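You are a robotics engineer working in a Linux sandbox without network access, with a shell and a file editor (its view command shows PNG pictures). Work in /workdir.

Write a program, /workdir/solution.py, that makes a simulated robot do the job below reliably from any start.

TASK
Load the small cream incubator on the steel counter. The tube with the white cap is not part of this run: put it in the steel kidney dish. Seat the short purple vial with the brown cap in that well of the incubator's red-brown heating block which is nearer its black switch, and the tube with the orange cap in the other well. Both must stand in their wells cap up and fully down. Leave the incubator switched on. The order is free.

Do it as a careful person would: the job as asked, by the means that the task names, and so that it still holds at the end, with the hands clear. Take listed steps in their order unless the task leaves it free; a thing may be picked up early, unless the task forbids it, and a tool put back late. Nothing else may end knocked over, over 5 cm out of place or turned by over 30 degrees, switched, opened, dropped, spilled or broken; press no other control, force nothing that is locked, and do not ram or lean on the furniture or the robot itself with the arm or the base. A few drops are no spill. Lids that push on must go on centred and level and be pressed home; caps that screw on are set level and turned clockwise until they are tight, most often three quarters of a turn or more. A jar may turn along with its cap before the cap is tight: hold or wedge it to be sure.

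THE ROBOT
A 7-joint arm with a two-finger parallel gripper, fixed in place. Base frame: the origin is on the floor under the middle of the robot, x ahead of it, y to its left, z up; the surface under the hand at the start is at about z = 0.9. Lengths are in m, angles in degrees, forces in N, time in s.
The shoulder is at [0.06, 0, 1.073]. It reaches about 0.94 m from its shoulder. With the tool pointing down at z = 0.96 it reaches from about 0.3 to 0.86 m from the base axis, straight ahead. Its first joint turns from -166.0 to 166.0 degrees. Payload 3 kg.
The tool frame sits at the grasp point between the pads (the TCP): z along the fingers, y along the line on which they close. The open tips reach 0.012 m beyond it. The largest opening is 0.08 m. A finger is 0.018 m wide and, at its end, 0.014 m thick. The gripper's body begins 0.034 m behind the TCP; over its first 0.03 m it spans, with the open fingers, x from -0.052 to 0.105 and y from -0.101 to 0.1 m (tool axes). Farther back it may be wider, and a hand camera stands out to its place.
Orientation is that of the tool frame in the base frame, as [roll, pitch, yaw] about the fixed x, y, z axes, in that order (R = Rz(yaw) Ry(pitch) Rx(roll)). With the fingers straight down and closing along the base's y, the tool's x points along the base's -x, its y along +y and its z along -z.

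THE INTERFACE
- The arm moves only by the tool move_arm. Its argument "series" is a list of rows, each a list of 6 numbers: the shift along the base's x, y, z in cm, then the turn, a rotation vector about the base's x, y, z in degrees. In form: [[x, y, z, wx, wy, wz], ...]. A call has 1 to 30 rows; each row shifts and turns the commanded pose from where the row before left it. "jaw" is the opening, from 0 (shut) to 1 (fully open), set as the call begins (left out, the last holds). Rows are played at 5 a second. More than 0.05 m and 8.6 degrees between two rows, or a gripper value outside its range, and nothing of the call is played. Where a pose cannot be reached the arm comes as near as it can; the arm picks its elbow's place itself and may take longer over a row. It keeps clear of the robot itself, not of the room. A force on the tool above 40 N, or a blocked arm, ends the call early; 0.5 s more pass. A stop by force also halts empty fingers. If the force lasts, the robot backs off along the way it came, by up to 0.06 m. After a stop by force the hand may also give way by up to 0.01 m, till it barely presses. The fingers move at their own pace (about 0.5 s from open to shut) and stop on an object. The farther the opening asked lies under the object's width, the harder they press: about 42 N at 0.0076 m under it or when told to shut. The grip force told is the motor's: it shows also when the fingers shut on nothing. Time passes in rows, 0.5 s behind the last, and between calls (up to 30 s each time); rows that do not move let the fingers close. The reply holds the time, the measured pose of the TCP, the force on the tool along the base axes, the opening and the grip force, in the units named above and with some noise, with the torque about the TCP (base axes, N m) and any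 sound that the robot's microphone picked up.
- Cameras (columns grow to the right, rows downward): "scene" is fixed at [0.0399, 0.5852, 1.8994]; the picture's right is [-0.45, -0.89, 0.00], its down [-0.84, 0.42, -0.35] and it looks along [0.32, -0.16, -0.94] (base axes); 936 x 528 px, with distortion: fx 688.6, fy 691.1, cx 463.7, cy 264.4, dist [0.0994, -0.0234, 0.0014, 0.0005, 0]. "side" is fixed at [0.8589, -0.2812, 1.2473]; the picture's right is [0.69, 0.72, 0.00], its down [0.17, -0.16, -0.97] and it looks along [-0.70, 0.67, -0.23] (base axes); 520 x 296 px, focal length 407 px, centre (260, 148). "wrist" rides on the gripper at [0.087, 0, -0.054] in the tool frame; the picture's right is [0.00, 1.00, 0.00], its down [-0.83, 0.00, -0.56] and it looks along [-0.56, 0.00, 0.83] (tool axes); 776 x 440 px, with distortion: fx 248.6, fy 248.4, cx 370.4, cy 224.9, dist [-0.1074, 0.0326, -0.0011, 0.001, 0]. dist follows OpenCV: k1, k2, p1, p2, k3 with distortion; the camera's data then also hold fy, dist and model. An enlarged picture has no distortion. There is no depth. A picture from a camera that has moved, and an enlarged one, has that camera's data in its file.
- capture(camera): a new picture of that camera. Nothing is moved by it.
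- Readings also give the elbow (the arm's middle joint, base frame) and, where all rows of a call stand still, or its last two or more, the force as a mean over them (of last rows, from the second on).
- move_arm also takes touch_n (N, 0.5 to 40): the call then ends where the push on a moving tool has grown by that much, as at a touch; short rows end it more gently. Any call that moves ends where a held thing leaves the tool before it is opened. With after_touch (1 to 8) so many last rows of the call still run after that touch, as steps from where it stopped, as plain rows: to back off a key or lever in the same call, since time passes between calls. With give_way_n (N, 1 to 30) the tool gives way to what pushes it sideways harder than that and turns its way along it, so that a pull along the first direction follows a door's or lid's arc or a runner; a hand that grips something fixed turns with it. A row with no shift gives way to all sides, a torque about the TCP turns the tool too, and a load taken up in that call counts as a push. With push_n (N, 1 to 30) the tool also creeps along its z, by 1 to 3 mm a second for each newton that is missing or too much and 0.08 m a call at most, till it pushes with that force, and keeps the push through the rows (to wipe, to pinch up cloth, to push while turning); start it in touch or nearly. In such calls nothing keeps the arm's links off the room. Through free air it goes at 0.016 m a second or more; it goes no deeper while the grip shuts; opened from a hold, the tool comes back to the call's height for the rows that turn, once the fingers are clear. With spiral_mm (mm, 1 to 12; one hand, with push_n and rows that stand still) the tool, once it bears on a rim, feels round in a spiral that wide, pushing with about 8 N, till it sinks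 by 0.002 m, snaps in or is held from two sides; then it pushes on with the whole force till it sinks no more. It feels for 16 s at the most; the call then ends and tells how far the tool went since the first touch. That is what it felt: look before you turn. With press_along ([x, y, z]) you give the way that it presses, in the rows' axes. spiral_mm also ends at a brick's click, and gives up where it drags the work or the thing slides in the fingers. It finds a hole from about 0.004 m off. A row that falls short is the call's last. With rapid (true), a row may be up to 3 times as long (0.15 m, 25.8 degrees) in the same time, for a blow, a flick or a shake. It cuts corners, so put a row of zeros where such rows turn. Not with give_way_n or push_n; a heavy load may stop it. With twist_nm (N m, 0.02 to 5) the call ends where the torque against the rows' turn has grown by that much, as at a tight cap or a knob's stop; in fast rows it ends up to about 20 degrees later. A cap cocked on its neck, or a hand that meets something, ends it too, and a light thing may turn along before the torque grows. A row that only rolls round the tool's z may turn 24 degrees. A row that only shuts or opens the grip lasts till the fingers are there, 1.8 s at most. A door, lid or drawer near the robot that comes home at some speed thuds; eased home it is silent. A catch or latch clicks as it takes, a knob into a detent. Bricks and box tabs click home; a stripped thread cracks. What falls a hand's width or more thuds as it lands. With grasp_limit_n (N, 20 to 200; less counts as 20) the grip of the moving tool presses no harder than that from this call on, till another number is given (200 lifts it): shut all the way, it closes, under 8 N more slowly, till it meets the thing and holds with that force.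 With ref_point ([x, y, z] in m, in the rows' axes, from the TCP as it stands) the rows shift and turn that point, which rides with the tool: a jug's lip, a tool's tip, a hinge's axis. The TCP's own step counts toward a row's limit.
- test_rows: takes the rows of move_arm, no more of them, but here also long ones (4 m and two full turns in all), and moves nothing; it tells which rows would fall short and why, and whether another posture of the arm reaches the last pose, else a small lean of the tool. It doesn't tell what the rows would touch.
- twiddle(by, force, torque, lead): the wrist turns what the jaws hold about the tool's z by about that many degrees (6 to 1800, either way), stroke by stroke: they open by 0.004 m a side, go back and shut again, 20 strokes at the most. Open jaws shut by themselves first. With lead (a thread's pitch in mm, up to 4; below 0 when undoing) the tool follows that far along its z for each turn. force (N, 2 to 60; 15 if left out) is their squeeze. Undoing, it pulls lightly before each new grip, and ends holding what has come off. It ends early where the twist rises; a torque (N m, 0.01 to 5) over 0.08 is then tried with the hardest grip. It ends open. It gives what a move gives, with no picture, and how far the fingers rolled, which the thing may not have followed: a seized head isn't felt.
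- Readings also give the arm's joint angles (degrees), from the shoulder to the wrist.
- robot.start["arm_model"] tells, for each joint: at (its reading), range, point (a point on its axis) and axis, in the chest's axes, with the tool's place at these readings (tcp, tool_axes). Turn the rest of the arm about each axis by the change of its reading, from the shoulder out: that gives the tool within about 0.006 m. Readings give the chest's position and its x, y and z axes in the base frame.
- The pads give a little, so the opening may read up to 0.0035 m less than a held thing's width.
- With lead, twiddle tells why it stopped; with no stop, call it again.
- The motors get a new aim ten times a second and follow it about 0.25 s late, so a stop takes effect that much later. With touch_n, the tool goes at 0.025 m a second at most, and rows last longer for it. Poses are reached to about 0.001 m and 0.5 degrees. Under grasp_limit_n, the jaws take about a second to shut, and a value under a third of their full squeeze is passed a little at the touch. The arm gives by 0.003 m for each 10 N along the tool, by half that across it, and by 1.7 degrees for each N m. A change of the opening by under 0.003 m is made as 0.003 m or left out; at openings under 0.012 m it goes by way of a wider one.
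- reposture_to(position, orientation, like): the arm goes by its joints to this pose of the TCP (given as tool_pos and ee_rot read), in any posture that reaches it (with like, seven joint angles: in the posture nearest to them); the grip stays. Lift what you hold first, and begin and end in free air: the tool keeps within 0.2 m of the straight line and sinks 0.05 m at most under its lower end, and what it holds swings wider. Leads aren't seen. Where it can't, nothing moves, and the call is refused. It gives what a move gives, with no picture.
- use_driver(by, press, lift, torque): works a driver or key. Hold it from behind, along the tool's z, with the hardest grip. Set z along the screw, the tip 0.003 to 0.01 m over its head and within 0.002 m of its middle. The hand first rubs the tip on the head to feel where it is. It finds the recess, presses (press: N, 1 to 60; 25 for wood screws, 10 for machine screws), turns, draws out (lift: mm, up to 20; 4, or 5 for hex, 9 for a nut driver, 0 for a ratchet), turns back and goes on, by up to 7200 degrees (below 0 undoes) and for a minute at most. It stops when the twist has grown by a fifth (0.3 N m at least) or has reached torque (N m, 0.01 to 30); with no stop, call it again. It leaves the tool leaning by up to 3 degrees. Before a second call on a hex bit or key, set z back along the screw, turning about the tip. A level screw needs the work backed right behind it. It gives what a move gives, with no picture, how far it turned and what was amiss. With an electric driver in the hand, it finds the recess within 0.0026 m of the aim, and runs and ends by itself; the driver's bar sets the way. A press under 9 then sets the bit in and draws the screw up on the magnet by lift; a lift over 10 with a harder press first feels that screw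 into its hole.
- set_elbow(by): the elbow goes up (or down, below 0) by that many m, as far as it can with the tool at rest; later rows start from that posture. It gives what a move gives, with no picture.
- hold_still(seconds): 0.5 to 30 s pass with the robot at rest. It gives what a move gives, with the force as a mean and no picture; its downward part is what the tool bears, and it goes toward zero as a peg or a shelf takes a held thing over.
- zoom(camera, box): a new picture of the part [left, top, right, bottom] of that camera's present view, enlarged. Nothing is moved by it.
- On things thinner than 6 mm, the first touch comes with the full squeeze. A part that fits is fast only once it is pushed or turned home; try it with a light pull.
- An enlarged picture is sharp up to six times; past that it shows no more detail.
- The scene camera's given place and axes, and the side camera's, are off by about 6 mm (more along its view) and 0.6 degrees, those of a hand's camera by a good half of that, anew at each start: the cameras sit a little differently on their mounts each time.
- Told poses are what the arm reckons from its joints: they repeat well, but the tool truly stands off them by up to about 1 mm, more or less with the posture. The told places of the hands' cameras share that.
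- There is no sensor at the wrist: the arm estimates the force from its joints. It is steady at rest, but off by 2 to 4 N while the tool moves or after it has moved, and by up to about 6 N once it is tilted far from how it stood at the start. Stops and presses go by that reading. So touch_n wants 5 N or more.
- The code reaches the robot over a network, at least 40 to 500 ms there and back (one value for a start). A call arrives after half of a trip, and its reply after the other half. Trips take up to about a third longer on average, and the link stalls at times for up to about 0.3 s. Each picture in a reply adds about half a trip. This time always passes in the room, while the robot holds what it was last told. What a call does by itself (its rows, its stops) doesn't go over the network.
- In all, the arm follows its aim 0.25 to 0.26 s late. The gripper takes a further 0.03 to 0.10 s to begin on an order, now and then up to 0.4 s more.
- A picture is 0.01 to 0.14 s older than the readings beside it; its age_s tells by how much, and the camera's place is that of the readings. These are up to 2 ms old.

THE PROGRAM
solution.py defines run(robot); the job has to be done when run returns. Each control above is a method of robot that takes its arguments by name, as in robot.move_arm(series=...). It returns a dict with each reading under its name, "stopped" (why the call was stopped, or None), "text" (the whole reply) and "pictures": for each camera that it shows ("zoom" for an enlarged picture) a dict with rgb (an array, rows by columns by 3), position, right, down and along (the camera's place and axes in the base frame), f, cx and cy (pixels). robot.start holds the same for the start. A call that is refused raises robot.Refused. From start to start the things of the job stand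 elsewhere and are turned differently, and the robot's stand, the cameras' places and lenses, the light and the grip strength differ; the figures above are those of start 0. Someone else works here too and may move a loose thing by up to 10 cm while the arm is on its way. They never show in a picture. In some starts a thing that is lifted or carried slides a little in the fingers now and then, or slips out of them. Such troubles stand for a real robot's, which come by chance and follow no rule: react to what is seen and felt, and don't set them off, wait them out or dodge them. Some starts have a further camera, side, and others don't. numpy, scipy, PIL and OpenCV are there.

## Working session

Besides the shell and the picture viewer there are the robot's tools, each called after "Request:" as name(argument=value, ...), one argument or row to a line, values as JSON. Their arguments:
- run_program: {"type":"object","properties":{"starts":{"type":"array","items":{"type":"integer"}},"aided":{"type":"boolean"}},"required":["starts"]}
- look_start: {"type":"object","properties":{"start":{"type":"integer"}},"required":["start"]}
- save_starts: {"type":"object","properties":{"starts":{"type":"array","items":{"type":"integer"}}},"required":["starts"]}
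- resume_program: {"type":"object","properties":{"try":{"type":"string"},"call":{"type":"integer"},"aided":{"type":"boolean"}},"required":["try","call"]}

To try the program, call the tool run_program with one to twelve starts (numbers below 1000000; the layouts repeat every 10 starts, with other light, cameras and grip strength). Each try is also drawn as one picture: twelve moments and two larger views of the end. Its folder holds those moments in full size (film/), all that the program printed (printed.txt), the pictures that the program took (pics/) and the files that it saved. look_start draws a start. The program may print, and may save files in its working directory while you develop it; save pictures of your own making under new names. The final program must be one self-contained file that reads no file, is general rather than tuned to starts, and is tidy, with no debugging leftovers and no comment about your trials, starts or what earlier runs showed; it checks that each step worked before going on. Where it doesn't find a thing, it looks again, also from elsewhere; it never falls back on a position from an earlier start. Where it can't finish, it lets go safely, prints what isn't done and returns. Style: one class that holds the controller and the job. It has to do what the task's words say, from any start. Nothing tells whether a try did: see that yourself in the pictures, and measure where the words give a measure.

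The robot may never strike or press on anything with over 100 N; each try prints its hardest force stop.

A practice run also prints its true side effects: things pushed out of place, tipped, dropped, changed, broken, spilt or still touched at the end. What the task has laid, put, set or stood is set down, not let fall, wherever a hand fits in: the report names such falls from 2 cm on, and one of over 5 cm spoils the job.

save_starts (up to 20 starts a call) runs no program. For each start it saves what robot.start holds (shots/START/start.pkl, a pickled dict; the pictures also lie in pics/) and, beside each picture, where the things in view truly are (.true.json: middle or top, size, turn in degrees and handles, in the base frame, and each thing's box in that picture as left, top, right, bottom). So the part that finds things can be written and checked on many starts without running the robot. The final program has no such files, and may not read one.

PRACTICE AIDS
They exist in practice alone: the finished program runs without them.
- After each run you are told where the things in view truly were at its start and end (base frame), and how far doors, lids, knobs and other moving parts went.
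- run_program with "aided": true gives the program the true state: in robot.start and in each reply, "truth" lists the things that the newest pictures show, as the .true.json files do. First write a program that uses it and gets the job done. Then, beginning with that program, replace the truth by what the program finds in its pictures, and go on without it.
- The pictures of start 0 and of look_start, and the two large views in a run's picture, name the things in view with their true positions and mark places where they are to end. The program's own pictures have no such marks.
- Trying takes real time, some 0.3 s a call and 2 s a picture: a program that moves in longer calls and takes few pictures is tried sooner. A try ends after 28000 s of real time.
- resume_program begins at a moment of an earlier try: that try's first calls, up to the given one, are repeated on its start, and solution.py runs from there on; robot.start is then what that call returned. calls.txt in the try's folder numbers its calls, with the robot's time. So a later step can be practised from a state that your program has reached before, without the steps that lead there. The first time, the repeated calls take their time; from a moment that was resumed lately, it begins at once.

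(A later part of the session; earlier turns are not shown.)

Request:
run_program(
  starts=[110,111,112,113,114,115,116,117,118,119],
)

```text
start 110: the program ran to its end; ended at 297 s after 224 calls; force stops 0; side effects: none; picture: runs/024_start110/film.png
truly, at the start (base frame, m): counterweight tube middle [0.283, 0.672, 0.956], turned -135.0 degrees; kidney dish middle [0.391, 0.233, 0.921], turned 178.0 degrees; spore test vial middle [0.298, 0.53, 0.926], turned 121.0 degrees; incubator left well top [0.269, 0.694, 0.92], turned -45.0 degrees; cell fluid tube middle [0.141, 0.438, 0.908], turned -45.0 degrees; incubator right well top [0.312, 0.651, 0.92], turned -45.0 degrees; incubator switch middle [0.217, 0.669, 0.953], turned to -12.0 degrees (shut -12.0, open 12.0); autoclave program dial middle [-0.032, 0.654, 1.155], turned to 0.0 degrees (shut 0.0, open 140.0); autoclave start key middle [-0.019, 0.65, 1.065], slid to -0.0 (shut 0.0, open 0.003); autoclave stop key middle [-0.019, 0.65, 1.03], slid to -0.0 (shut 0.0, open 0.003); autoclave lock lever middle [-0.114, 0.704, 1.115], turned to 0.0 degrees (shut 0.0, open 90.0); autoclave switch middle [-0.02, 0.649, 0.971], turned to 12.0 degrees (shut -12.0, open 12.0); spore incubator middle [0.276, 0.658, 0.924], turned -45.0 degrees; autoclave door middle [-0.198, 0.825, 1.09], turned to 0.0 degrees (shut 0.0, open 105.0)
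truly, at the end (base frame, m): counterweight tube middle [0.394, 0.249, 0.912], turned -93.0 degrees; kidney dish middle [0.39, 0.233, 0.921], turned 178.0 degrees; spore test vial middle [0.269, 0.694, 0.946], turned 132.0 degrees; incubator left well top [0.269, 0.694, 0.92], turned -45.0 degrees; cell fluid tube middle [0.311, 0.65, 0.96], turned -129.0 degrees; incubator right well top [0.312, 0.651, 0.92], turned -45.0 degrees; incubator switch middle [0.217, 0.67, 0.953], turned to 12.0 degrees (shut -12.0, open 12.0); spore incubator middle [0.276, 0.658, 0.924], turned -45.0 degrees; sealing time slider middle [0.472, 0.642, 1.008], slid to 0.012 (shut 0.0, open 0.024); autoclave program dial middle [-0.032, 0.654, 1.155], turned to 0.0 degrees (shut 0.0, open 140.0); autoclave start key middle [-0.019, 0.65, 1.065], slid to -0.0 (shut 0.0, open 0.003); autoclave stop key middle [-0.019, 0.65, 1.03], slid to -0.0 (shut 0.0, open 0.003); sealer arm middle [0.614, 0.517, 1.048], turned to -24.0 degrees (shut -24.0, open 0.0); autoclave switch middle [-0.02, 0.649, 0.971], turned to 12.0 degrees (shut -12.0, open 12.0); heat sealer middle [0.539, 0.483, 0.95], turned -45.0 degrees; autoclave lock lever middle [-0.114, 0.704, 1.115], turned to 0.0 degrees (shut 0.0, open 90.0)
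truly, parts that move: incubator switch turns from -12 (shut) to 12 (open) degrees: -12 at the start, -12 to 12 on the way, 12 at the end; autoclave program dial turns from 0 (shut) to 140 (open) degrees: 0 at the start, 0 to 0 on the way, 0 at the end; autoclave start key slides from 0 (shut) to 3 (open) mm: -0 at the start, -0 to -0 on the way, -0 at the end; autoclave stop key slides from 0 (shut) to 3 (open) mm: -0 at the start, -0 to -0 on the way, -0 at the end; autoclave lock lever turns from 0 (shut) to 90 (open) degrees: 0 at the start, 0 to 0 on the way, 0 at the end; autoclave switch turns from -12 (shut) to 12 (open) degrees: 12 at the start, 12 to 12 on the way, 12 at the end; autoclave door turns from 0 (shut) to 105 (open) degrees: 0 at the start, 0 to 0 on the way, 0 at the end; sealing time slider slides from 0 (shut) to 24 (open) mm: 12 at the start, 12 to 12 on the way, 12 at the end
Setback: the purple vial slipped out of the fingers
Setback: the fingers did not close on the tube with the orange cap
Done: putting the tube with the white cap in the dish.
Done: switching the incubator on.
Done: seating the purple vial.
Done: seating the tube with the orange cap.

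start 111: the program ran to its end; ended at 221 s after 187 calls; force stops 0; side effects: none; picture: runs/024_start111/film.png
truly, at the start (base frame, m): counterweight tube middle [0.248, 0.637, 0.956], turned -135.0 degrees; kidney dish middle [0.375, 0.173, 0.921], turned -161.0 degrees; spore test vial middle [0.141, 0.288, 0.926], turned 25.0 degrees; incubator left well top [0.234, 0.658, 0.92], turned -45.0 degrees; cell fluid tube middle [0.106, 0.403, 0.908], turned -45.0 degrees; incubator right well top [0.276, 0.616, 0.92], turned -45.0 degrees; incubator switch middle [0.181, 0.634, 0.953], turned to -12.0 degrees (shut -12.0, open 12.0); autoclave program dial middle [-0.068, 0.618, 1.155], turned to 0.0 degrees (shut 0.0, open 140.0); autoclave start key middle [-0.054, 0.615, 1.065], slid to -0.0 (shut 0.0, open 0.003); autoclave stop key middle [-0.054, 0.615, 1.03], slid to -0.0 (shut 0.0, open 0.003); autoclave lock lever middle [-0.149, 0.668, 1.115], turned to 0.0 degrees (shut 0.0, open 90.0); spore incubator middle [0.24, 0.622, 0.924], turned -45.0 degrees; autoclave switch middle [-0.055, 0.613, 0.971], turned to 12.0 degrees (shut -12.0, open 12.0); sealing time slider middle [0.437, 0.607, 1.008], slid to 0.012 (shut 0.0, open 0.024)
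truly, at the end (base frame, m): counterweight tube middle [0.371, 0.188, 0.912], turned 109.0 degrees; kidney dish middle [0.375, 0.173, 0.921], turned -161.0 degrees; spore test vial middle [0.233, 0.659, 0.946], turned 26.0 degrees; incubator left well top [0.234, 0.658, 0.92], turned -45.0 degrees; cell fluid tube middle [0.277, 0.614, 0.96], turned 176.0 degrees; incubator right well top [0.276, 0.616, 0.92], turned -45.0 degrees; incubator switch middle [0.182, 0.635, 0.953], turned to 12.0 degrees (shut -12.0, open 12.0); spore incubator middle [0.24, 0.622, 0.924], turned -45.0 degrees; sealing time slider middle [0.437, 0.607, 1.008], slid to 0.012 (shut 0.0, open 0.024); autoclave program dial middle [-0.068, 0.618, 1.155], turned to 0.0 degrees (shut 0.0, open 140.0); autoclave start key middle [-0.054, 0.615, 1.065], slid to -0.0 (shut 0.0, open 0.003); autoclave stop key middle [-0.054, 0.615, 1.03], slid to -0.0 (shut 0.0, open 0.003); sealer arm middle [0.579, 0.482, 1.048], turned to -24.0 degrees (shut -24.0, open 0.0); autoclave switch middle [-0.055, 0.613, 0.971], turned to 12.0 degrees (shut -12.0, open 12.0); heat sealer middle [0.504, 0.447, 0.95], turned -45.0 degrees; autoclave lock lever middle [-0.149, 0.668, 1.115], turned to 0.0 degrees (shut 0.0, open 90.0)
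truly, parts that move: incubator switch turns from -12 (shut) to 12 (open) degrees: -12 at the start, -12 to 12 on the way, 12 at the end; autoclave program dial turns from 0 (shut) to 140 (open) degrees: 0 at the start, 0 to 0 on the way, 0 at the end; autoclave start key slides from 0 (shut) to 3 (open) mm: -0 at the start, -0 to -0 on the way, -0 at the end; autoclave stop key slides from 0 (shut) to 3 (open) mm: -0 at the start, -0 to -0 on the way, -0 at the end; autoclave lock lever turns from 0 (shut) to 90 (open) degrees: 0 at the start, 0 to 0 on the way, 0 at the end; autoclave switch turns from -12 (shut) to 12 (open) degrees: 12 at the start, 12 to 12 on the way, 12 at the end; sealing time slider slides from 0 (shut) to 24 (open) mm: 12 at the start, 12 to 12 on the way, 12 at the end; sealer arm turns from -24 (shut) to 0 (open) degrees: -24 at the start, -24 to -24 on the way, -24 at the end
Done: putting the tube with the white cap in the dish.
Done: switching the incubator on.
Done: seating the purple vial.
Done: seating the tube with the orange cap.

start 112: the program ran to its end; ended at 224 s after 187 calls; force stops 0; side effects: none; picture: runs/024_start112/film.png
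truly, at the start (base frame, m): counterweight tube middle [0.626, 0.375, 0.956], turned -180.0 degrees; kidney dish middle [0.397, 0.074, 0.921], turned -11.0 degrees; spore test vial middle [0.34, 0.197, 0.926], turned 93.0 degrees; incubator left well top [0.631, 0.4, 0.92], turned -90.0 degrees; cell fluid tube middle [0.36, 0.31, 0.908], turned -90.0 degrees; incubator right well top [0.631, 0.34, 0.92], turned -90.0 degrees; incubator switch middle [0.577, 0.42, 0.953], turned to -12.0 degrees (shut -12.0, open 12.0); dryer door middle [0.528, -0.416, 1.06], turned to 0.0 degrees (shut 0.0, open 105.0); spare needle guide middle [0.446, -0.331, 0.915], turned -80.0 degrees; sealer arm middle [0.75, 0.031, 1.048], turned to -24.0 degrees (shut -24.0, open 0.0)
truly, at the end (base frame, m): counterweight tube middle [0.398, 0.059, 0.912], turned 82.0 degrees; kidney dish middle [0.397, 0.075, 0.921], turned -11.0 degrees; spore test vial middle [0.632, 0.399, 0.946], turned 113.0 degrees; incubator left well top [0.631, 0.4, 0.92], turned -90.0 degrees; cell fluid tube middle [0.63, 0.339, 0.96], turned 119.0 degrees; incubator right well top [0.631, 0.34, 0.92], turned -90.0 degrees; incubator switch middle [0.578, 0.42, 0.953], turned to 12.0 degrees (shut -12.0, open 12.0); sealing time slider middle [0.738, 0.22, 1.008], slid to 0.012 (shut 0.0, open 0.024); spore incubator middle [0.61, 0.37, 0.924], turned -90.0 degrees; autoclave program dial middle [0.389, 0.585, 1.155], turned to 0.0 degrees (shut 0.0, open 140.0); sealer arm middle [0.75, 0.031, 1.048], turned to -24.0 degrees (shut -24.0, open 0.0); autoclave start key middle [0.397, 0.573, 1.065], slid to -0.0 (shut 0.0, open 0.003); autoclave stop key middle [0.397, 0.573, 1.03], slid to -0.0 (shut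 0.0, open 0.003); heat sealer middle [0.673, 0.06, 0.95], turned -90.0 degrees; autoclave switch middle [0.395, 0.573, 0.971], turned to 12.0 degrees (shut -12.0, open 12.0)
truly, parts that move: incubator switch turns from -12 (shut) to 12 (open) degrees: -12 at the start, -12 to 12 on the way, 12 at the end; dryer door turns from 0 (shut) to 105 (open) degrees: 0 at the start, 0 to 0 on the way, 0 at the end; sealer arm turns from -24 (shut) to 0 (open) degrees: -24 at the start, -24 to -24 on the way, -24 at the end; sealing time slider slides from 0 (shut) to 24 (open) mm: 12 at the start, 12 to 12 on the way, 12 at the end; autoclave program dial turns from 0 (shut) to 140 (open) degrees: 0 at the start, 0 to 0 on the way, 0 at the end; autoclave start key slides from 0 (shut) to 3 (open) mm: -0 at the start, -0 to -0 on the way, -0 at the end; autoclave stop key slides from 0 (shut) to 3 (open) mm: -0 at the start, -0 to -0 on the way, -0 at the end; autoclave switch turns from -12 (shut) to 12 (open) degrees: 12 at the start, 12 to 12 on the way, 12 at the end
Done: putting the tube with the white cap in the dish.
Done: switching the incubator on.
Done: seating the purple vial.
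Done: seating the tube with the orange cap.

start 113: the program ran to its end; ended at 295 s after 213 calls; force stops 0; side effects: none; picture: runs/024_start113/film.png
truly, at the start (base frame, m): counterweight tube middle [0.726, 0.275, 0.956], turned -180.0 degrees; kidney dish middle [0.44, -0.141, 0.921], turned 88.0 degrees; spore test vial middle [0.416, 0.177, 0.926], turned 39.0 degrees; incubator left well top [0.731, 0.3, 0.92], turned -90.0 degrees; cell fluid tube middle [0.46, 0.21, 0.908], turned -90.0 degrees; incubator right well top [0.731, 0.24, 0.92], turned -90.0 degrees; incubator switch middle [0.677, 0.32, 0.953], turned to -12.0 degrees (shut -12.0, open 12.0); autoclave program dial middle [0.489, 0.485, 1.155], turned to 0.0 degrees (shut 0.0, open 140.0); autoclave start key middle [0.497, 0.473, 1.065], slid to -0.0 (shut 0.0, open 0.003); autoclave stop key middle [0.497, 0.473, 1.03], slid to -0.0 (shut 0.0, open 0.003); autoclave switch middle [0.495, 0.473, 0.971], turned to 12.0 degrees (shut -12.0, open 12.0); autoclave lock lever middle [0.467, 0.578, 1.115], turned to 0.0 degrees (shut 0.0, open 90.0)
truly, at the end (base frame, m): counterweight tube middle [0.457, -0.142, 0.912], turned 178.0 degrees; kidney dish middle [0.441, -0.141, 0.921], turned 88.0 degrees; spore test vial middle [0.731, 0.299, 0.946], turned 53.0 degrees; incubator left well top [0.731, 0.3, 0.92], turned -90.0 degrees; cell fluid tube middle [0.731, 0.241, 0.96], turned 131.0 degrees; incubator right well top [0.731, 0.24, 0.92], turned -90.0 degrees; incubator switch middle [0.678, 0.32, 0.953], turned to 12.0 degrees (shut -12.0, open 12.0); sealing time slider middle [0.838, 0.12, 1.008], slid to 0.012 (shut 0.0, open 0.024);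 spore incubator middle [0.71, 0.27, 0.924], turned -90.0 degrees; autoclave program dial middle [0.489, 0.485, 1.155], turned to 0.0 degrees (shut 0.0, open 140.0); autoclave start key middle [0.497, 0.473, 1.065], slid to -0.0 (shut 0.0, open 0.003); autoclave stop key middle [0.497, 0.473, 1.03], slid to -0.0 (shut 0.0, open 0.003); sealer arm middle [0.85, -0.069, 1.048], turned to -24.0 degrees (shut -24.0, open 0.0); autoclave switch middle [0.495, 0.473, 0.971], turned to 12.0 degrees (shut -12.0, open 12.0); heat sealer middle [0.772, -0.04, 0.95], turned -90.0 degrees; autoclave lock lever middle [0.467, 0.578, 1.115], turned to 0.0 degrees (shut 0.0, open 90.0)
truly, parts that move: incubator switch turns from -12 (shut) to 12 (open) degrees: -12 at the start, -12 to 12 on the way, 12 at the end; autoclave program dial turns from 0 (shut) to 140 (open) degrees: 0 at the start, 0 to 0 on the way, 0 at the end; autoclave start key slides from 0 (shut) to 3 (open) mm: -0 at the start, -0 to -0 on the way, -0 at the end; autoclave stop key slides from 0 (shut) to 3 (open) mm: -0 at the start, -0 to -0 on the way, -0 at the end; autoclave switch turns from -12 (shut) to 12 (open) degrees: 12 at the start, 12 to 12 on the way, 12 at the end; autoclave lock lever turns from 0 (shut) to 90 (open) degrees: 0 at the start, 0 to 0 on the way, 0 at the end; sealing time slider slides from 0 (shut) to 24 (open) mm: 12 at the start, 12 to 12 on the way, 12 at the end; sealer arm turns from -24 (shut) to 0 (open) degrees: -24 at the start, -24 to -24 on the way, -24 at the end
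Setback: the purple vial slipped out of the fingers
Done: putting the tube with the white cap in the dish.
Done: switching the incubator on.
Done: seating the purple vial.
Done: seating the tube with the orange cap.

start 114: the program ran to its end; ended at 373 s after 250 calls; force stops 0; side effects: none; picture: runs/024_start114/film.png
truly, at the start (base frame, m): counterweight tube middle [0.626, 0.375, 0.956], turned -180.0 degrees; kidney dish middle [0.412, 0.133, 0.921], turned -77.0 degrees; spore test vial middle [0.33, 0.365, 0.926], turned 175.0 degrees; incubator left well top [0.631, 0.4, 0.92], turned -90.0 degrees; cell fluid tube middle [0.36, 0.31, 0.908], turned -90.0 degrees; incubator right well top [0.631, 0.34, 0.92], turned -90.0 degrees; incubator switch middle [0.577, 0.42, 0.953], turned to -12.0 degrees (shut -12.0, open 12.0); sealer arm middle [0.75, 0.031, 1.048], turned to -24.0 degrees (shut -24.0, open 0.0); sealing time slider middle [0.738, 0.22, 1.008], slid to 0.012 (shut 0.0, open 0.024); heat sealer middle [0.673, 0.06, 0.95], turned -90.0 degrees
truly, at the end (base frame, m): counterweight tube middle [0.396, 0.129, 0.912], turned -167.0 degrees; kidney dish middle [0.412, 0.133, 0.921], turned -77.0 degrees; spore test vial middle [0.632, 0.4, 0.946], turned -166.0 degrees; incubator left well top [0.631, 0.4, 0.92], turned -90.0 degrees; cell fluid tube middle [0.631, 0.34, 0.96], turned 176.0 degrees; incubator right well top [0.631, 0.34, 0.92], turned -90.0 degrees; incubator switch middle [0.578, 0.42, 0.953], turned to 12.0 degrees (shut -12.0, open 12.0); sealing time slider middle [0.738, 0.22, 1.008], slid to 0.012 (shut 0.0, open 0.024); spore incubator middle [0.61, 0.37, 0.924], turned -90.0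 degrees; autoclave program dial middle [0.389, 0.585, 1.155], turned to 0.0 degrees (shut 0.0, open 140.0); sealer arm middle [0.75, 0.031, 1.048], turned to -24.0 degrees (shut -24.0, open 0.0); autoclave start key middle [0.397, 0.573, 1.065], slid to -0.0 (shut 0.0, open 0.003); autoclave stop key middle [0.397, 0.573, 1.03], slid to -0.0 (shut 0.0, open 0.003); heat sealer middle [0.673, 0.06, 0.95], turned -90.0 degrees; autoclave switch middle [0.395, 0.573, 0.971], turned to 12.0 degrees (shut -12.0, open 12.0)
truly, parts that move: incubator switch turns from -12 (shut) to 12 (open) degrees: -12 at the start, -12 to 12 on the way, 12 at the end; sealer arm turns from -24 (shut) to 0 (open) degrees: -24 at the start, -24 to -24 on the way, -24 at the end; sealing time slider slides from 0 (shut) to 24 (open) mm: 12 at the start, 12 to 12 on the way, 12 at the end; autoclave program dial turns from 0 (shut) to 140 (open) degrees: 0 at the start, 0 to 0 on the way, 0 at the end; autoclave start key slides from 0 (shut) to 3 (open) mm: -0 at the start, -0 to -0 on the way, -0 at the end; autoclave stop key slides from 0 (shut) to 3 (open) mm: -0 at the start, -0 to -0 on the way, -0 at the end; autoclave switch turns from -12 (shut) to 12 (open) degrees: 12 at the start, 12 to 12 on the way, 12 at the end; indicator drawer slides from 0 (shut) to 460 (open) mm: 0 at the start, 0 to 0 on the way, 0 at the end
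Setback: the tube with the white cap is no longer where it was
Setback: the tube with the orange cap slipped out of the fingers
Done: putting the tube with the white cap in the dish.
Done: switching the incubator on.
Done: seating the purple vial.
Done: seating the tube with the orange cap.

start 115: the program ran to its end; ended at 210 s after 181 calls; force stops 0; side effects: none; picture: runs/024_start115/film.png
truly, at the start (base frame, m): counterweight tube middle [0.626, 0.325, 0.956], turned -180.0 degrees; kidney dish middle [0.407, -0.06, 0.921], turned 54.0 degrees; spore test vial middle [0.373, 0.353, 0.926], turned 125.0 degrees; incubator left well top [0.631, 0.35, 0.92], turned -90.0 degrees; cell fluid tube middle [0.36, 0.26, 0.908], turned -90.0 degrees; incubator right well top [0.631, 0.29, 0.92], turned -90.0 degrees; incubator switch middle [0.576, 0.37, 0.953], turned to -12.0 degrees (shut -12.0, open 12.0); autoclave program dial middle [0.389, 0.535, 1.155], turned to 0.0 degrees (shut 0.0, open 140.0); autoclave start key middle [0.396, 0.523, 1.065], slid to -0.0 (shut 0.0, open 0.003); autoclave stop key middle [0.396, 0.523, 1.03], slid to -0.0 (shut 0.0, open 0.003); spore incubator middle [0.61, 0.32, 0.924], turned -90.0 degrees; sealing time slider middle [0.738, 0.17, 1.008], slid to 0.012 (shut 0.0, open 0.024); autoclave switch middle [0.395, 0.523, 0.971], turned to 12.0 degrees (shut -12.0, open 12.0); autoclave lock lever middle [0.367, 0.628, 1.115], turned to 0.0 degrees (shut 0.0, open 90.0); sealer arm middle [0.75, -0.019, 1.048], turned to -24.0 degrees (shut -24.0, open 0.0)
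truly, at the end (base frame, m): counterweight tube middle [0.42, -0.07, 0.912], turned 144.0 degrees; kidney dish middle [0.407, -0.06, 0.921], turned 54.0 degrees; spore test vial middle [0.631, 0.35, 0.946], turned 145.0 degrees; incubator left well top [0.631, 0.35, 0.92], turned -90.0 degrees; cell fluid tube middle [0.631, 0.289, 0.96], turned 130.0 degrees; incubator right well top [0.631, 0.29, 0.92], turned -90.0 degrees; incubator switch middle [0.577, 0.37, 0.953], turned to 12.0 degrees (shut -12.0, open 12.0); sealing time slider middle [0.738, 0.17, 1.008], slid to 0.012 (shut 0.0, open 0.024); spore incubator middle [0.61, 0.32, 0.924], turned -90.0 degrees; autoclave program dial middle [0.389, 0.535, 1.155], turned to 0.0 degrees (shut 0.0, open 140.0); autoclave start key middle [0.396, 0.523, 1.065], slid to -0.0 (shut 0.0, open 0.003); autoclave stop key middle [0.396, 0.523, 1.03], slid to -0.0 (shut 0.0, open 0.003); sealer arm middle [0.75, -0.019, 1.048], turned to -24.0 degrees (shut -24.0, open 0.0); autoclave switch middle [0.395, 0.523, 0.971], turned to 12.0 degrees (shut -12.0, open 12.0); heat sealer middle [0.673, 0.01, 0.95], turned -90.0 degrees; autoclave lock lever middle [0.367, 0.628, 1.115], turned to 0.0 degrees (shut 0.0, open 90.0)
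truly, parts that move: incubator switch turns from -12 (shut) to 12 (open) degrees: -12 at the start, -12 to 12 on the way, 12 at the end; autoclave program dial turns from 0 (shut) to 140 (open) degrees: 0 at the start, 0 to 0 on the way, 0 at the end; autoclave start key slides from 0 (shut) to 3 (open) mm: -0 at the start, -0 to -0 on the way, -0 at the end; autoclave stop key slides from 0 (shut) to 3 (open) mm: -0 at the start, -0 to -0 on the way, -0 at the end; sealing time slider slides from 0 (shut) to 24 (open) mm: 12 at the start, 12 to 12 on the way, 12 at the end; autoclave switch turns from -12 (shut) to 12 (open) degrees: 12 at the start, 12 to 12 on the way, 12 at the end; autoclave lock lever turns from 0 (shut) to 90 (open) degrees: 0 at the start, 0 to 0 on the way, 0 at the end; sealer arm turns from -24 (shut) to 0 (open) degrees: -24 at the start, -24 to -24 on the way, -24 at the end
Done: putting the tube with the white cap in the dish.
Done: switching the incubator on.
Done: seating the purple vial.
Done: seating the tube with the orange cap.

start 116: the program ran to its end; ended at 247 s after 201 calls; force stops 0; side effects: none; picture: runs/024_start116/film.png
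truly, at the start (base frame, m): counterweight tube middle [0.676, 0.325, 0.956], turned -180.0 degrees; kidney dish middle [0.44, 0.073, 0.921], turned -59.0 degrees; spore test vial middle [0.496, 0.303, 0.926], turned -39.0 degrees; incubator left well top [0.681, 0.35, 0.92], turned -90.0 degrees; cell fluid tube middle [0.41, 0.26, 0.908], turned -90.0 degrees; incubator right well top [0.681, 0.29, 0.92], turned -90.0 degrees; incubator switch middle [0.626, 0.37, 0.953], turned to -12.0 degrees (shut -12.0, open 12.0); dryer door middle [0.578, -0.466, 1.06], turned to 0.0 degrees (shut 0.0, open 105.0); sealer arm middle [0.8, -0.019, 1.048], turned to -24.0 degrees (shut -24.0, open 0.0); spare needle guide middle [0.496, -0.381, 0.915], turned -80.0 degrees
truly, at the end (base frame, m): counterweight tube middle [0.424, 0.067, 0.912], turned -152.0 degrees; kidney dish middle [0.439, 0.073, 0.921], turned -59.0 degrees; spore test vial middle [0.683, 0.351, 0.946], turned -19.0 degrees; incubator left well top [0.681, 0.35, 0.92], turned -90.0 degrees; cell fluid tube middle [0.682, 0.288, 0.96], turned 130.0 degrees; incubator right well top [0.681, 0.29, 0.92], turned -90.0 degrees; incubator switch middle [0.628, 0.37, 0.953], turned to 12.0 degrees (shut -12.0, open 12.0); spore incubator middle [0.66, 0.32, 0.924], turned -90.0 degrees; sealing time slider middle [0.788, 0.17, 1.008], slid to 0.012 (shut 0.0, open 0.024); autoclave program dial middle [0.439, 0.535, 1.155], turned to 0.0 degrees (shut 0.0, open 140.0); autoclave start key middle [0.446, 0.523, 1.065], slid to -0.0 (shut 0.0, open 0.003); autoclave stop key middle [0.446, 0.523, 1.03], slid to -0.0 (shut 0.0, open 0.003); sealer arm middle [0.8, -0.019, 1.048], turned to -24.0 degrees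 (shut -24.0, open 0.0); autoclave switch middle [0.445, 0.523, 0.971], turned to 12.0 degrees (shut -12.0, open 12.0); heat sealer middle [0.723, 0.01, 0.95], turned -90.0 degrees; autoclave lock lever middle [0.417, 0.628, 1.115], turned to 0.0 degrees (shut 0.0, open 90.0)
truly, parts that move: incubator switch turns from -12 (shut) to 12 (open) degrees: -12 at the start, -12 to 12 on the way, 12 at the end; dryer door turns from 0 (shut) to 105 (open) degrees: 0 at the start, 0 to 0 on the way, 0 at the end; sealer arm turns from -24 (shut) to 0 (open) degrees: -24 at the start, -24 to -24 on the way, -24 at the end; sealing time slider slides from 0 (shut) to 24 (open) mm: 12 at the start, 12 to 12 on the way, 12 at the end; autoclave program dial turns from 0 (shut) to 140 (open) degrees: 0 at the start, 0 to 0 on the way, 0 at the end; autoclave start key slides from 0 (shut) to 3 (open) mm: -0 at the start, -0 to -0 on the way, -0 at the end; autoclave stop key slides from 0 (shut) to 3 (open) mm: -0 at the start, -0 to -0 on the way, -0 at the end; autoclave switch turns from -12 (shut) to 12 (open) degrees: 12 at the start, 12 to 12 on the way, 12 at the end
Setback: the tube with the white cap is no longer where it was
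Done: putting the tube with the white cap in the dish.
Done: switching the incubator on.
Done: seating the purple vial.
Done: seating the tube with the orange cap.

start 117: the program ran to its end; ended at 234 s after 176 calls; force stops 0; side effects: none; picture: runs/024_start117/film.png
truly, at the start (base frame, m): counterweight tube middle [0.676, 0.325, 0.956], turned -180.0 degrees; kidney dish middle [0.454, 0.093, 0.921], turned 105.0 degrees; spore test vial middle [0.451, 0.36, 0.926], turned 132.0 degrees; incubator left well top [0.681, 0.35, 0.92], turned -90.0 degrees; cell fluid tube middle [0.41, 0.26, 0.908], turned -90.0 degrees; incubator right well top [0.681, 0.29, 0.92], turned -90.0 degrees; incubator switch middle [0.626, 0.37, 0.953], turned to -12.0 degrees (shut -12.0, open 12.0); autoclave program dial middle [0.439, 0.535, 1.155], turned to 0.0 degrees (shut 0.0, open 140.0); autoclave start key middle [0.446, 0.523, 1.065], slid to -0.0 (shut 0.0, open 0.003); autoclave stop key middle [0.446, 0.523, 1.03], slid to -0.0 (shut 0.0, open 0.003); autoclave lock lever middle [0.417, 0.628, 1.115], turned to 0.0 degrees (shut 0.0, open 90.0); autoclave switch middle [0.445, 0.523, 0.971], turned to 12.0 degrees (shut -12.0, open 12.0)
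truly, at the end (base frame, m): counterweight tube middle [0.471, 0.098, 0.912], turned -166.0 degrees; kidney dish middle [0.455, 0.093, 0.921], turned 105.0 degrees; spore test vial middle [0.681, 0.35, 0.946], turned 152.0 degrees; incubator left well top [0.681, 0.35, 0.92], turned -90.0 degrees; cell fluid tube middle [0.68, 0.289, 0.96], turned 130.0 degrees; incubator right well top [0.681, 0.29, 0.92], turned -90.0 degrees; incubator switch middle [0.627, 0.37, 0.953], turned to 12.0 degrees (shut -12.0, open 12.0); spore incubator middle [0.66, 0.32, 0.924], turned -90.0 degrees; sealing time slider middle [0.788, 0.17, 1.008], slid to 0.012 (shut 0.0, open 0.024); autoclave program dial middle [0.439, 0.535, 1.155], turned to 0.0 degrees (shut 0.0, open 140.0); autoclave start key middle [0.446, 0.523, 1.065], slid to -0.0 (shut 0.0, open 0.003); autoclave stop key middle [0.446, 0.523, 1.03], slid to -0.0 (shut 0.0, open 0.003); sealer arm middle [0.8, -0.019, 1.048], turned to -24.0 degrees (shut -24.0, open 0.0); autoclave switch middle [0.445, 0.523, 0.971], turned to 12.0 degrees (shut -12.0, open 12.0); heat sealer middle [0.723, 0.01, 0.95], turned -90.0 degrees; autoclave lock lever middle [0.417, 0.628, 1.115], turned to 0.0 degrees (shut 0.0, open 90.0)
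truly, parts that move: incubator switch turns from -12 (shut) to 12 (open) degrees: -12 at the start, -12 to 12 on the way, 12 at the end; autoclave program dial turns from 0 (shut) to 140 (open) degrees: 0 at the start, 0 to 0 on the way, 0 at the end; autoclave start key slides from 0 (shut) to 3 (open) mm: -0 at the start, -0 to -0 on the way, -0 at the end; autoclave stop key slides from 0 (shut) to 3 (open) mm: -0 at the start, -0 to -0 on the way, -0 at the end; autoclave lock lever turns from 0 (shut) to 90 (open) degrees: 0 at the start, 0 to 0 on the way, 0 at the end; autoclave switch turns from -12 (shut) to 12 (open) degrees: 12 at the start, 12 to 12 on the way, 12 at the end; sealing time slider slides from 0 (shut) to 24 (open) mm: 12 at the start, 12 to 12 on the way, 12 at the end; sealer arm turns from -24 (shut) to 0 (open) degrees: -24 at the start, -24 to -24 on the way, -24 at the end
Done: putting the tube with the white cap in the dish.
Done: switching the incubator on.
Done: seating the purple vial.
Done: seating the tube with the orange cap.

start 118: the program ran to its end; ended at 289 s after 222 calls; force stops 0; side effects: none; picture: runs/024_start118/film.png
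truly, at the start (base frame, m): counterweight tube middle [0.676, 0.325, 0.956], turned -180.0 degrees; kidney dish middle [0.442, 0.066, 0.921], turned 135.0 degrees; spore test vial middle [0.384, 0.385, 0.926], turned 154.0 degrees; incubator left well top [0.681, 0.35, 0.92], turned -90.0 degrees; cell fluid tube middle [0.41, 0.26, 0.908], turned -90.0 degrees; incubator right well top [0.681, 0.29, 0.92], turned -90.0 degrees; incubator switch middle [0.627, 0.37, 0.953], turned to -12.0 degrees (shut -12.0, open 12.0); autoclave program dial middle [0.439, 0.535, 1.155], turned to 0.0 degrees (shut 0.0, open 140.0); autoclave start key middle [0.447, 0.523, 1.065], slid to -0.0 (shut 0.0, open 0.003); autoclave stop key middle [0.447, 0.523, 1.03], slid to -0.0 (shut 0.0, open 0.003); autoclave lock lever middle [0.417, 0.628, 1.115], turned to 0.0 degrees (shut 0.0, open 90.0); autoclave switch middle [0.445, 0.523, 0.971], turned to 12.0 degrees (shut -12.0, open 12.0)
truly, at the end (base frame, m): counterweight tube middle [0.456, 0.077, 0.912], turned -136.0 degrees; kidney dish middle [0.443, 0.067, 0.921], turned 135.0 degrees; spore test vial middle [0.681, 0.349, 0.946], turned 178.0 degrees; incubator left well top [0.681, 0.35, 0.92], turned -90.0 degrees; cell fluid tube middle [0.681, 0.29, 0.96], turned 130.0 degrees; incubator right well top [0.681, 0.29, 0.92], turned -90.0 degrees; incubator switch middle [0.628, 0.37, 0.953], turned to 12.0 degrees (shut -12.0, open 12.0); sealing time slider middle [0.788, 0.17, 1.008], slid to 0.012 (shut 0.0, open 0.024); spore incubator middle [0.66, 0.32, 0.924], turned -90.0 degrees; autoclave program dial middle [0.439, 0.535, 1.155], turned to 0.0 degrees (shut 0.0, open 140.0); autoclave start key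 middle [0.447, 0.523, 1.065], slid to -0.0 (shut 0.0, open 0.003); autoclave stop key middle [0.447, 0.523, 1.03], slid to -0.0 (shut 0.0, open 0.003); sealer arm middle [0.8, -0.019, 1.048], turned to -24.0 degrees (shut -24.0, open 0.0); autoclave switch middle [0.445, 0.523, 0.971], turned to 12.0 degrees (shut -12.0, open 12.0); heat sealer middle [0.723, 0.01, 0.95], turned -90.0 degrees; autoclave lock lever middle [0.417, 0.628, 1.115], turned to 0.0 degrees (shut 0.0, open 90.0)
truly, parts that move: incubator switch turns from -12 (shut) to 12 (open) degrees: -12 at the start, -12 to 12 on the way, 12 at the end; autoclave program dial turns from 0 (shut) to 140 (open) degrees: 0 at the start, 0 to 0 on the way, 0 at the end; autoclave start key slides from 0 (shut) to 3 (open) mm: -0 at the start, -0 to -0 on the way, -0 at the end; autoclave stop key slides from 0 (shut) to 3 (open) mm: -0 at the start, -0 to -0 on the way, -0 at the end; autoclave lock lever turns from 0 (shut) to 90 (open) degrees: 0 at the start, 0 to 0 on the way, 0 at the end; autoclave switch turns from -12 (shut) to 12 (open) degrees: 12 at the start, 12 to 12 on the way, 12 at the end; sealer arm turns from -24 (shut) to 0 (open) degrees: -24 at the start, -24 to -24 on the way, -24 at the end; indicator drawer slides from 0 (shut) to 460 (open) mm: 0 at the start, 0 to 0 on the way, 0 at the end
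Setback: the fingers did not close on the tube with the orange cap
Done: putting the tube with the white cap in the dish.
Done: switching the incubator on.
Done: seating the purple vial.
Done: seating the tube with the orange cap.

start 119: the program ran to its end; ended at 378 s after 274 calls; force stops 0; side effects: none; picture: runs/024_start119/film.png
truly, at the start (base frame, m): counterweight tube middle [0.283, 0.743, 0.956], turned -135.0 degrees; kidney dish middle [0.324, 0.383, 0.921], turned 97.0 degrees; spore test vial middle [0.218, 0.615, 0.926], turned -146.0 degrees; incubator left well top [0.269, 0.764, 0.92], turned -45.0 degrees; cell fluid tube middle [0.141, 0.509, 0.908], turned -45.0 degrees; incubator right well top [0.312, 0.722, 0.92], turned -45.0 degrees; incubator switch middle [0.217, 0.74, 0.953], turned to -12.0 degrees (shut -12.0, open 12.0)
truly, at the end (base frame, m): counterweight tube middle [0.341, 0.385, 0.912], turned -173.0 degrees; kidney dish middle [0.326, 0.383, 0.921], turned 97.0 degrees; spore test vial middle [0.27, 0.765, 0.946], turned 137.0 degrees; incubator left well top [0.269, 0.764, 0.92], turned -45.0 degrees; cell fluid tube middle [0.312, 0.72, 0.96], turned 139.0 degrees; incubator right well top [0.312, 0.722, 0.92], turned -45.0 degrees; incubator switch middle [0.217, 0.741, 0.953], turned to 12.0 degrees (shut -12.0, open 12.0); sealing time slider middle [0.472, 0.713, 1.008], slid to 0.012 (shut 0.0, open 0.024); spore incubator middle [0.275, 0.728, 0.924], turned -45.0 degrees; sealer arm middle [0.614, 0.588, 1.048], turned to -24.0 degrees (shut -24.0, open 0.0); autoclave program dial middle [-0.033, 0.724, 1.155], turned to 0.0 degrees (shut 0.0, open 140.0); autoclave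 start key middle [-0.019, 0.721, 1.065], slid to -0.0 (shut 0.0, open 0.003); heat sealer middle [0.539, 0.553, 0.95], turned -45.0 degrees; autoclave stop key middle [-0.019, 0.721, 1.03], slid to -0.0 (shut 0.0, open 0.003); autoclave switch middle [-0.02, 0.72, 0.971], turned to 12.0 degrees (shut -12.0, open 12.0); spore incubator cord middle [0.427, 0.903, 0.928]
truly, parts that move: incubator switch turns from -12 (shut) to 12 (open) degrees: -12 at the start, -12 to 12 on the way, 12 at the end; sealer arm turns from -24 (shut) to 0 (open) degrees: -24 at the start, -24 to -24 on the way, -24 at the end; sealing time slider slides from 0 (shut) to 24 (open) mm: 12 at the start, 12 to 12 on the way, 12 at the end; autoclave program dial turns from 0 (shut) to 140 (open) degrees: 0 at the start, 0 to 0 on the way, 0 at the end; autoclave start key slides from 0 (shut) to 3 (open) mm: -0 at the start, -0 to -0 on the way, -0 at the end; autoclave stop key slides from 0 (shut) to 3 (open) mm: -0 at the start, -0 to -0 on the way, -0 at the end; autoclave switch turns from -12 (shut) to 12 (open) degrees: 12 at the start, 12 to 12 on the way, 12 at the end; indicator drawer slides from 0 (shut) to 460 (open) mm: 0 at the start, 0 to 0 on the way, 0 at the end
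Setback: the tube with the orange cap is no longer where it was
Setback: the tube with the orange cap slipped out of the fingers
Done: putting the tube with the white cap in the dish.
Done: switching the incubator on.
Done: seating the purple vial.
Done: seating the tube with the orange cap.
```

```bash
cd /workdir && cmp solution.py dev/final_023.py && echo "solution.py unchanged" && python3 -c "import ast;ast.parse(open('solution.py').read());print('parses')" && for d in runs/023_start* runs/024_start*; do echo "$d done=$(grep -c '^Done' $d/printed.txt) slips=$(grep -c 'slipped' $d/printed.txt) other=$(grep '^Setback' $d/printed.txt | grep -vc 'slipped')"; done; echo; cat runs/023_start*/printed.txt runs/024_start*/printed.txt | sort | uniq -c | sort -rn | head -20
```

```text
solution.py unchanged
parses
runs/023_start100 done=4 slips=3 other=0
runs/023_start101 done=4 slips=1 other=0
runs/023_start102 done=4 slips=3 other=0
runs/023_start103 done=4 slips=0 other=0
runs/023_start104 done=4 slips=1 other=1
runs/023_start105 done=4 slips=0 other=0
runs/023_start106 done=4 slips=0 other=0
runs/023_start107 done=4 slips=1 other=0
runs/023_start108 done=4 slips=0 other=0
runs/023_start109 done=4 slips=1 other=0
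runs/024_start110 done=4 slips=1 other=1
runs/024_start111 done=4 slips=0 other=0
runs/024_start112 done=4 slips=0 other=0
runs/024_start113 done=4 slips=1 other=0
runs/024_start114 done=4 slips=1 other=1
runs/024_start115 done=4 slips=0 other=0
runs/024_start116 done=4 slips=0 other=1
runs/024_start117 done=4 slips=0 other=0
runs/024_start118 done=4 slips=0 other=1
runs/024_start119 done=4 slips=1 other=1

     20 Done: switching the incubator on.
     20 Done: seating the tube with the orange cap.
     20 Done: seating the purple vial.
     20 Done: putting the tube with the white cap in the dish.
      8 Setback: the tube with the orange cap slipped out of the fingers
      6 Setback: the purple vial slipped out of the fingers
      2 Setback: the tube with the white cap is no longer where it was
      2 Setback: the tube with the orange cap is no longer where it was
      2 Setback: the fingers did not close on the tube with the orange cap
```

View /workdir/runs/024_start119/film.png

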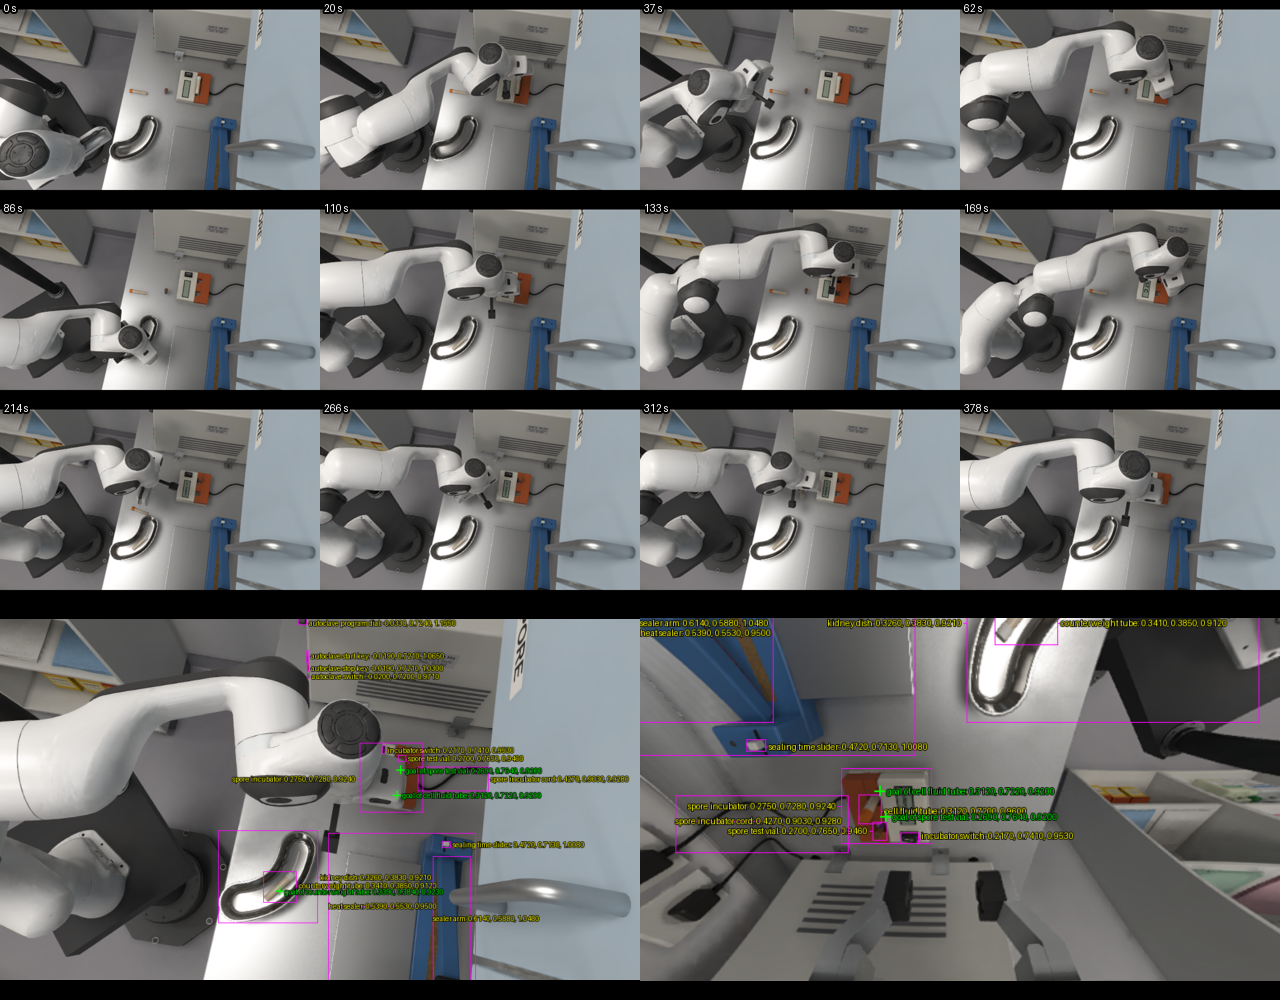

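View /workdir/runs/024_start114/film.png

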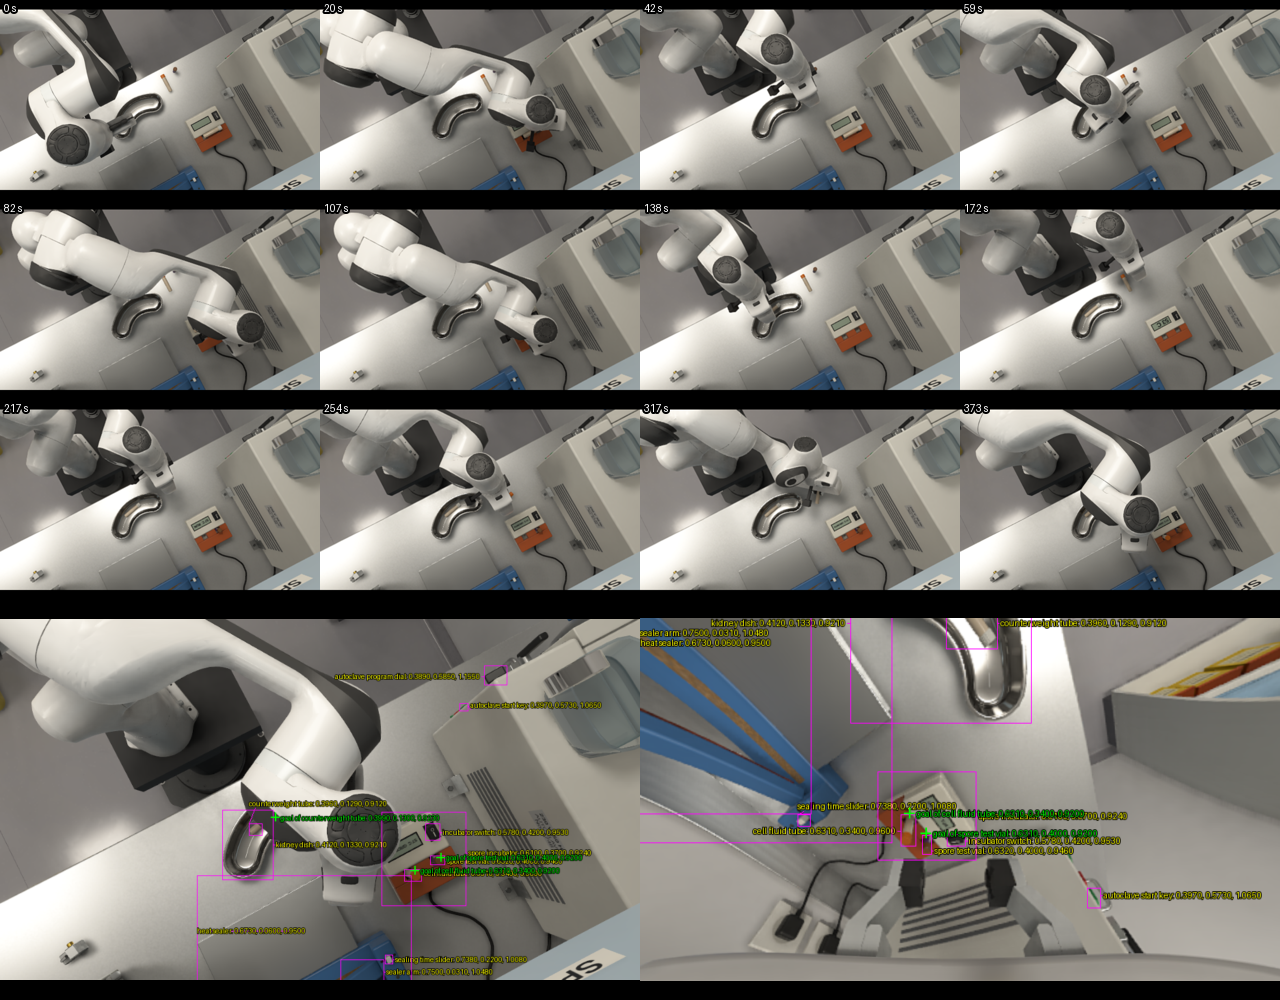

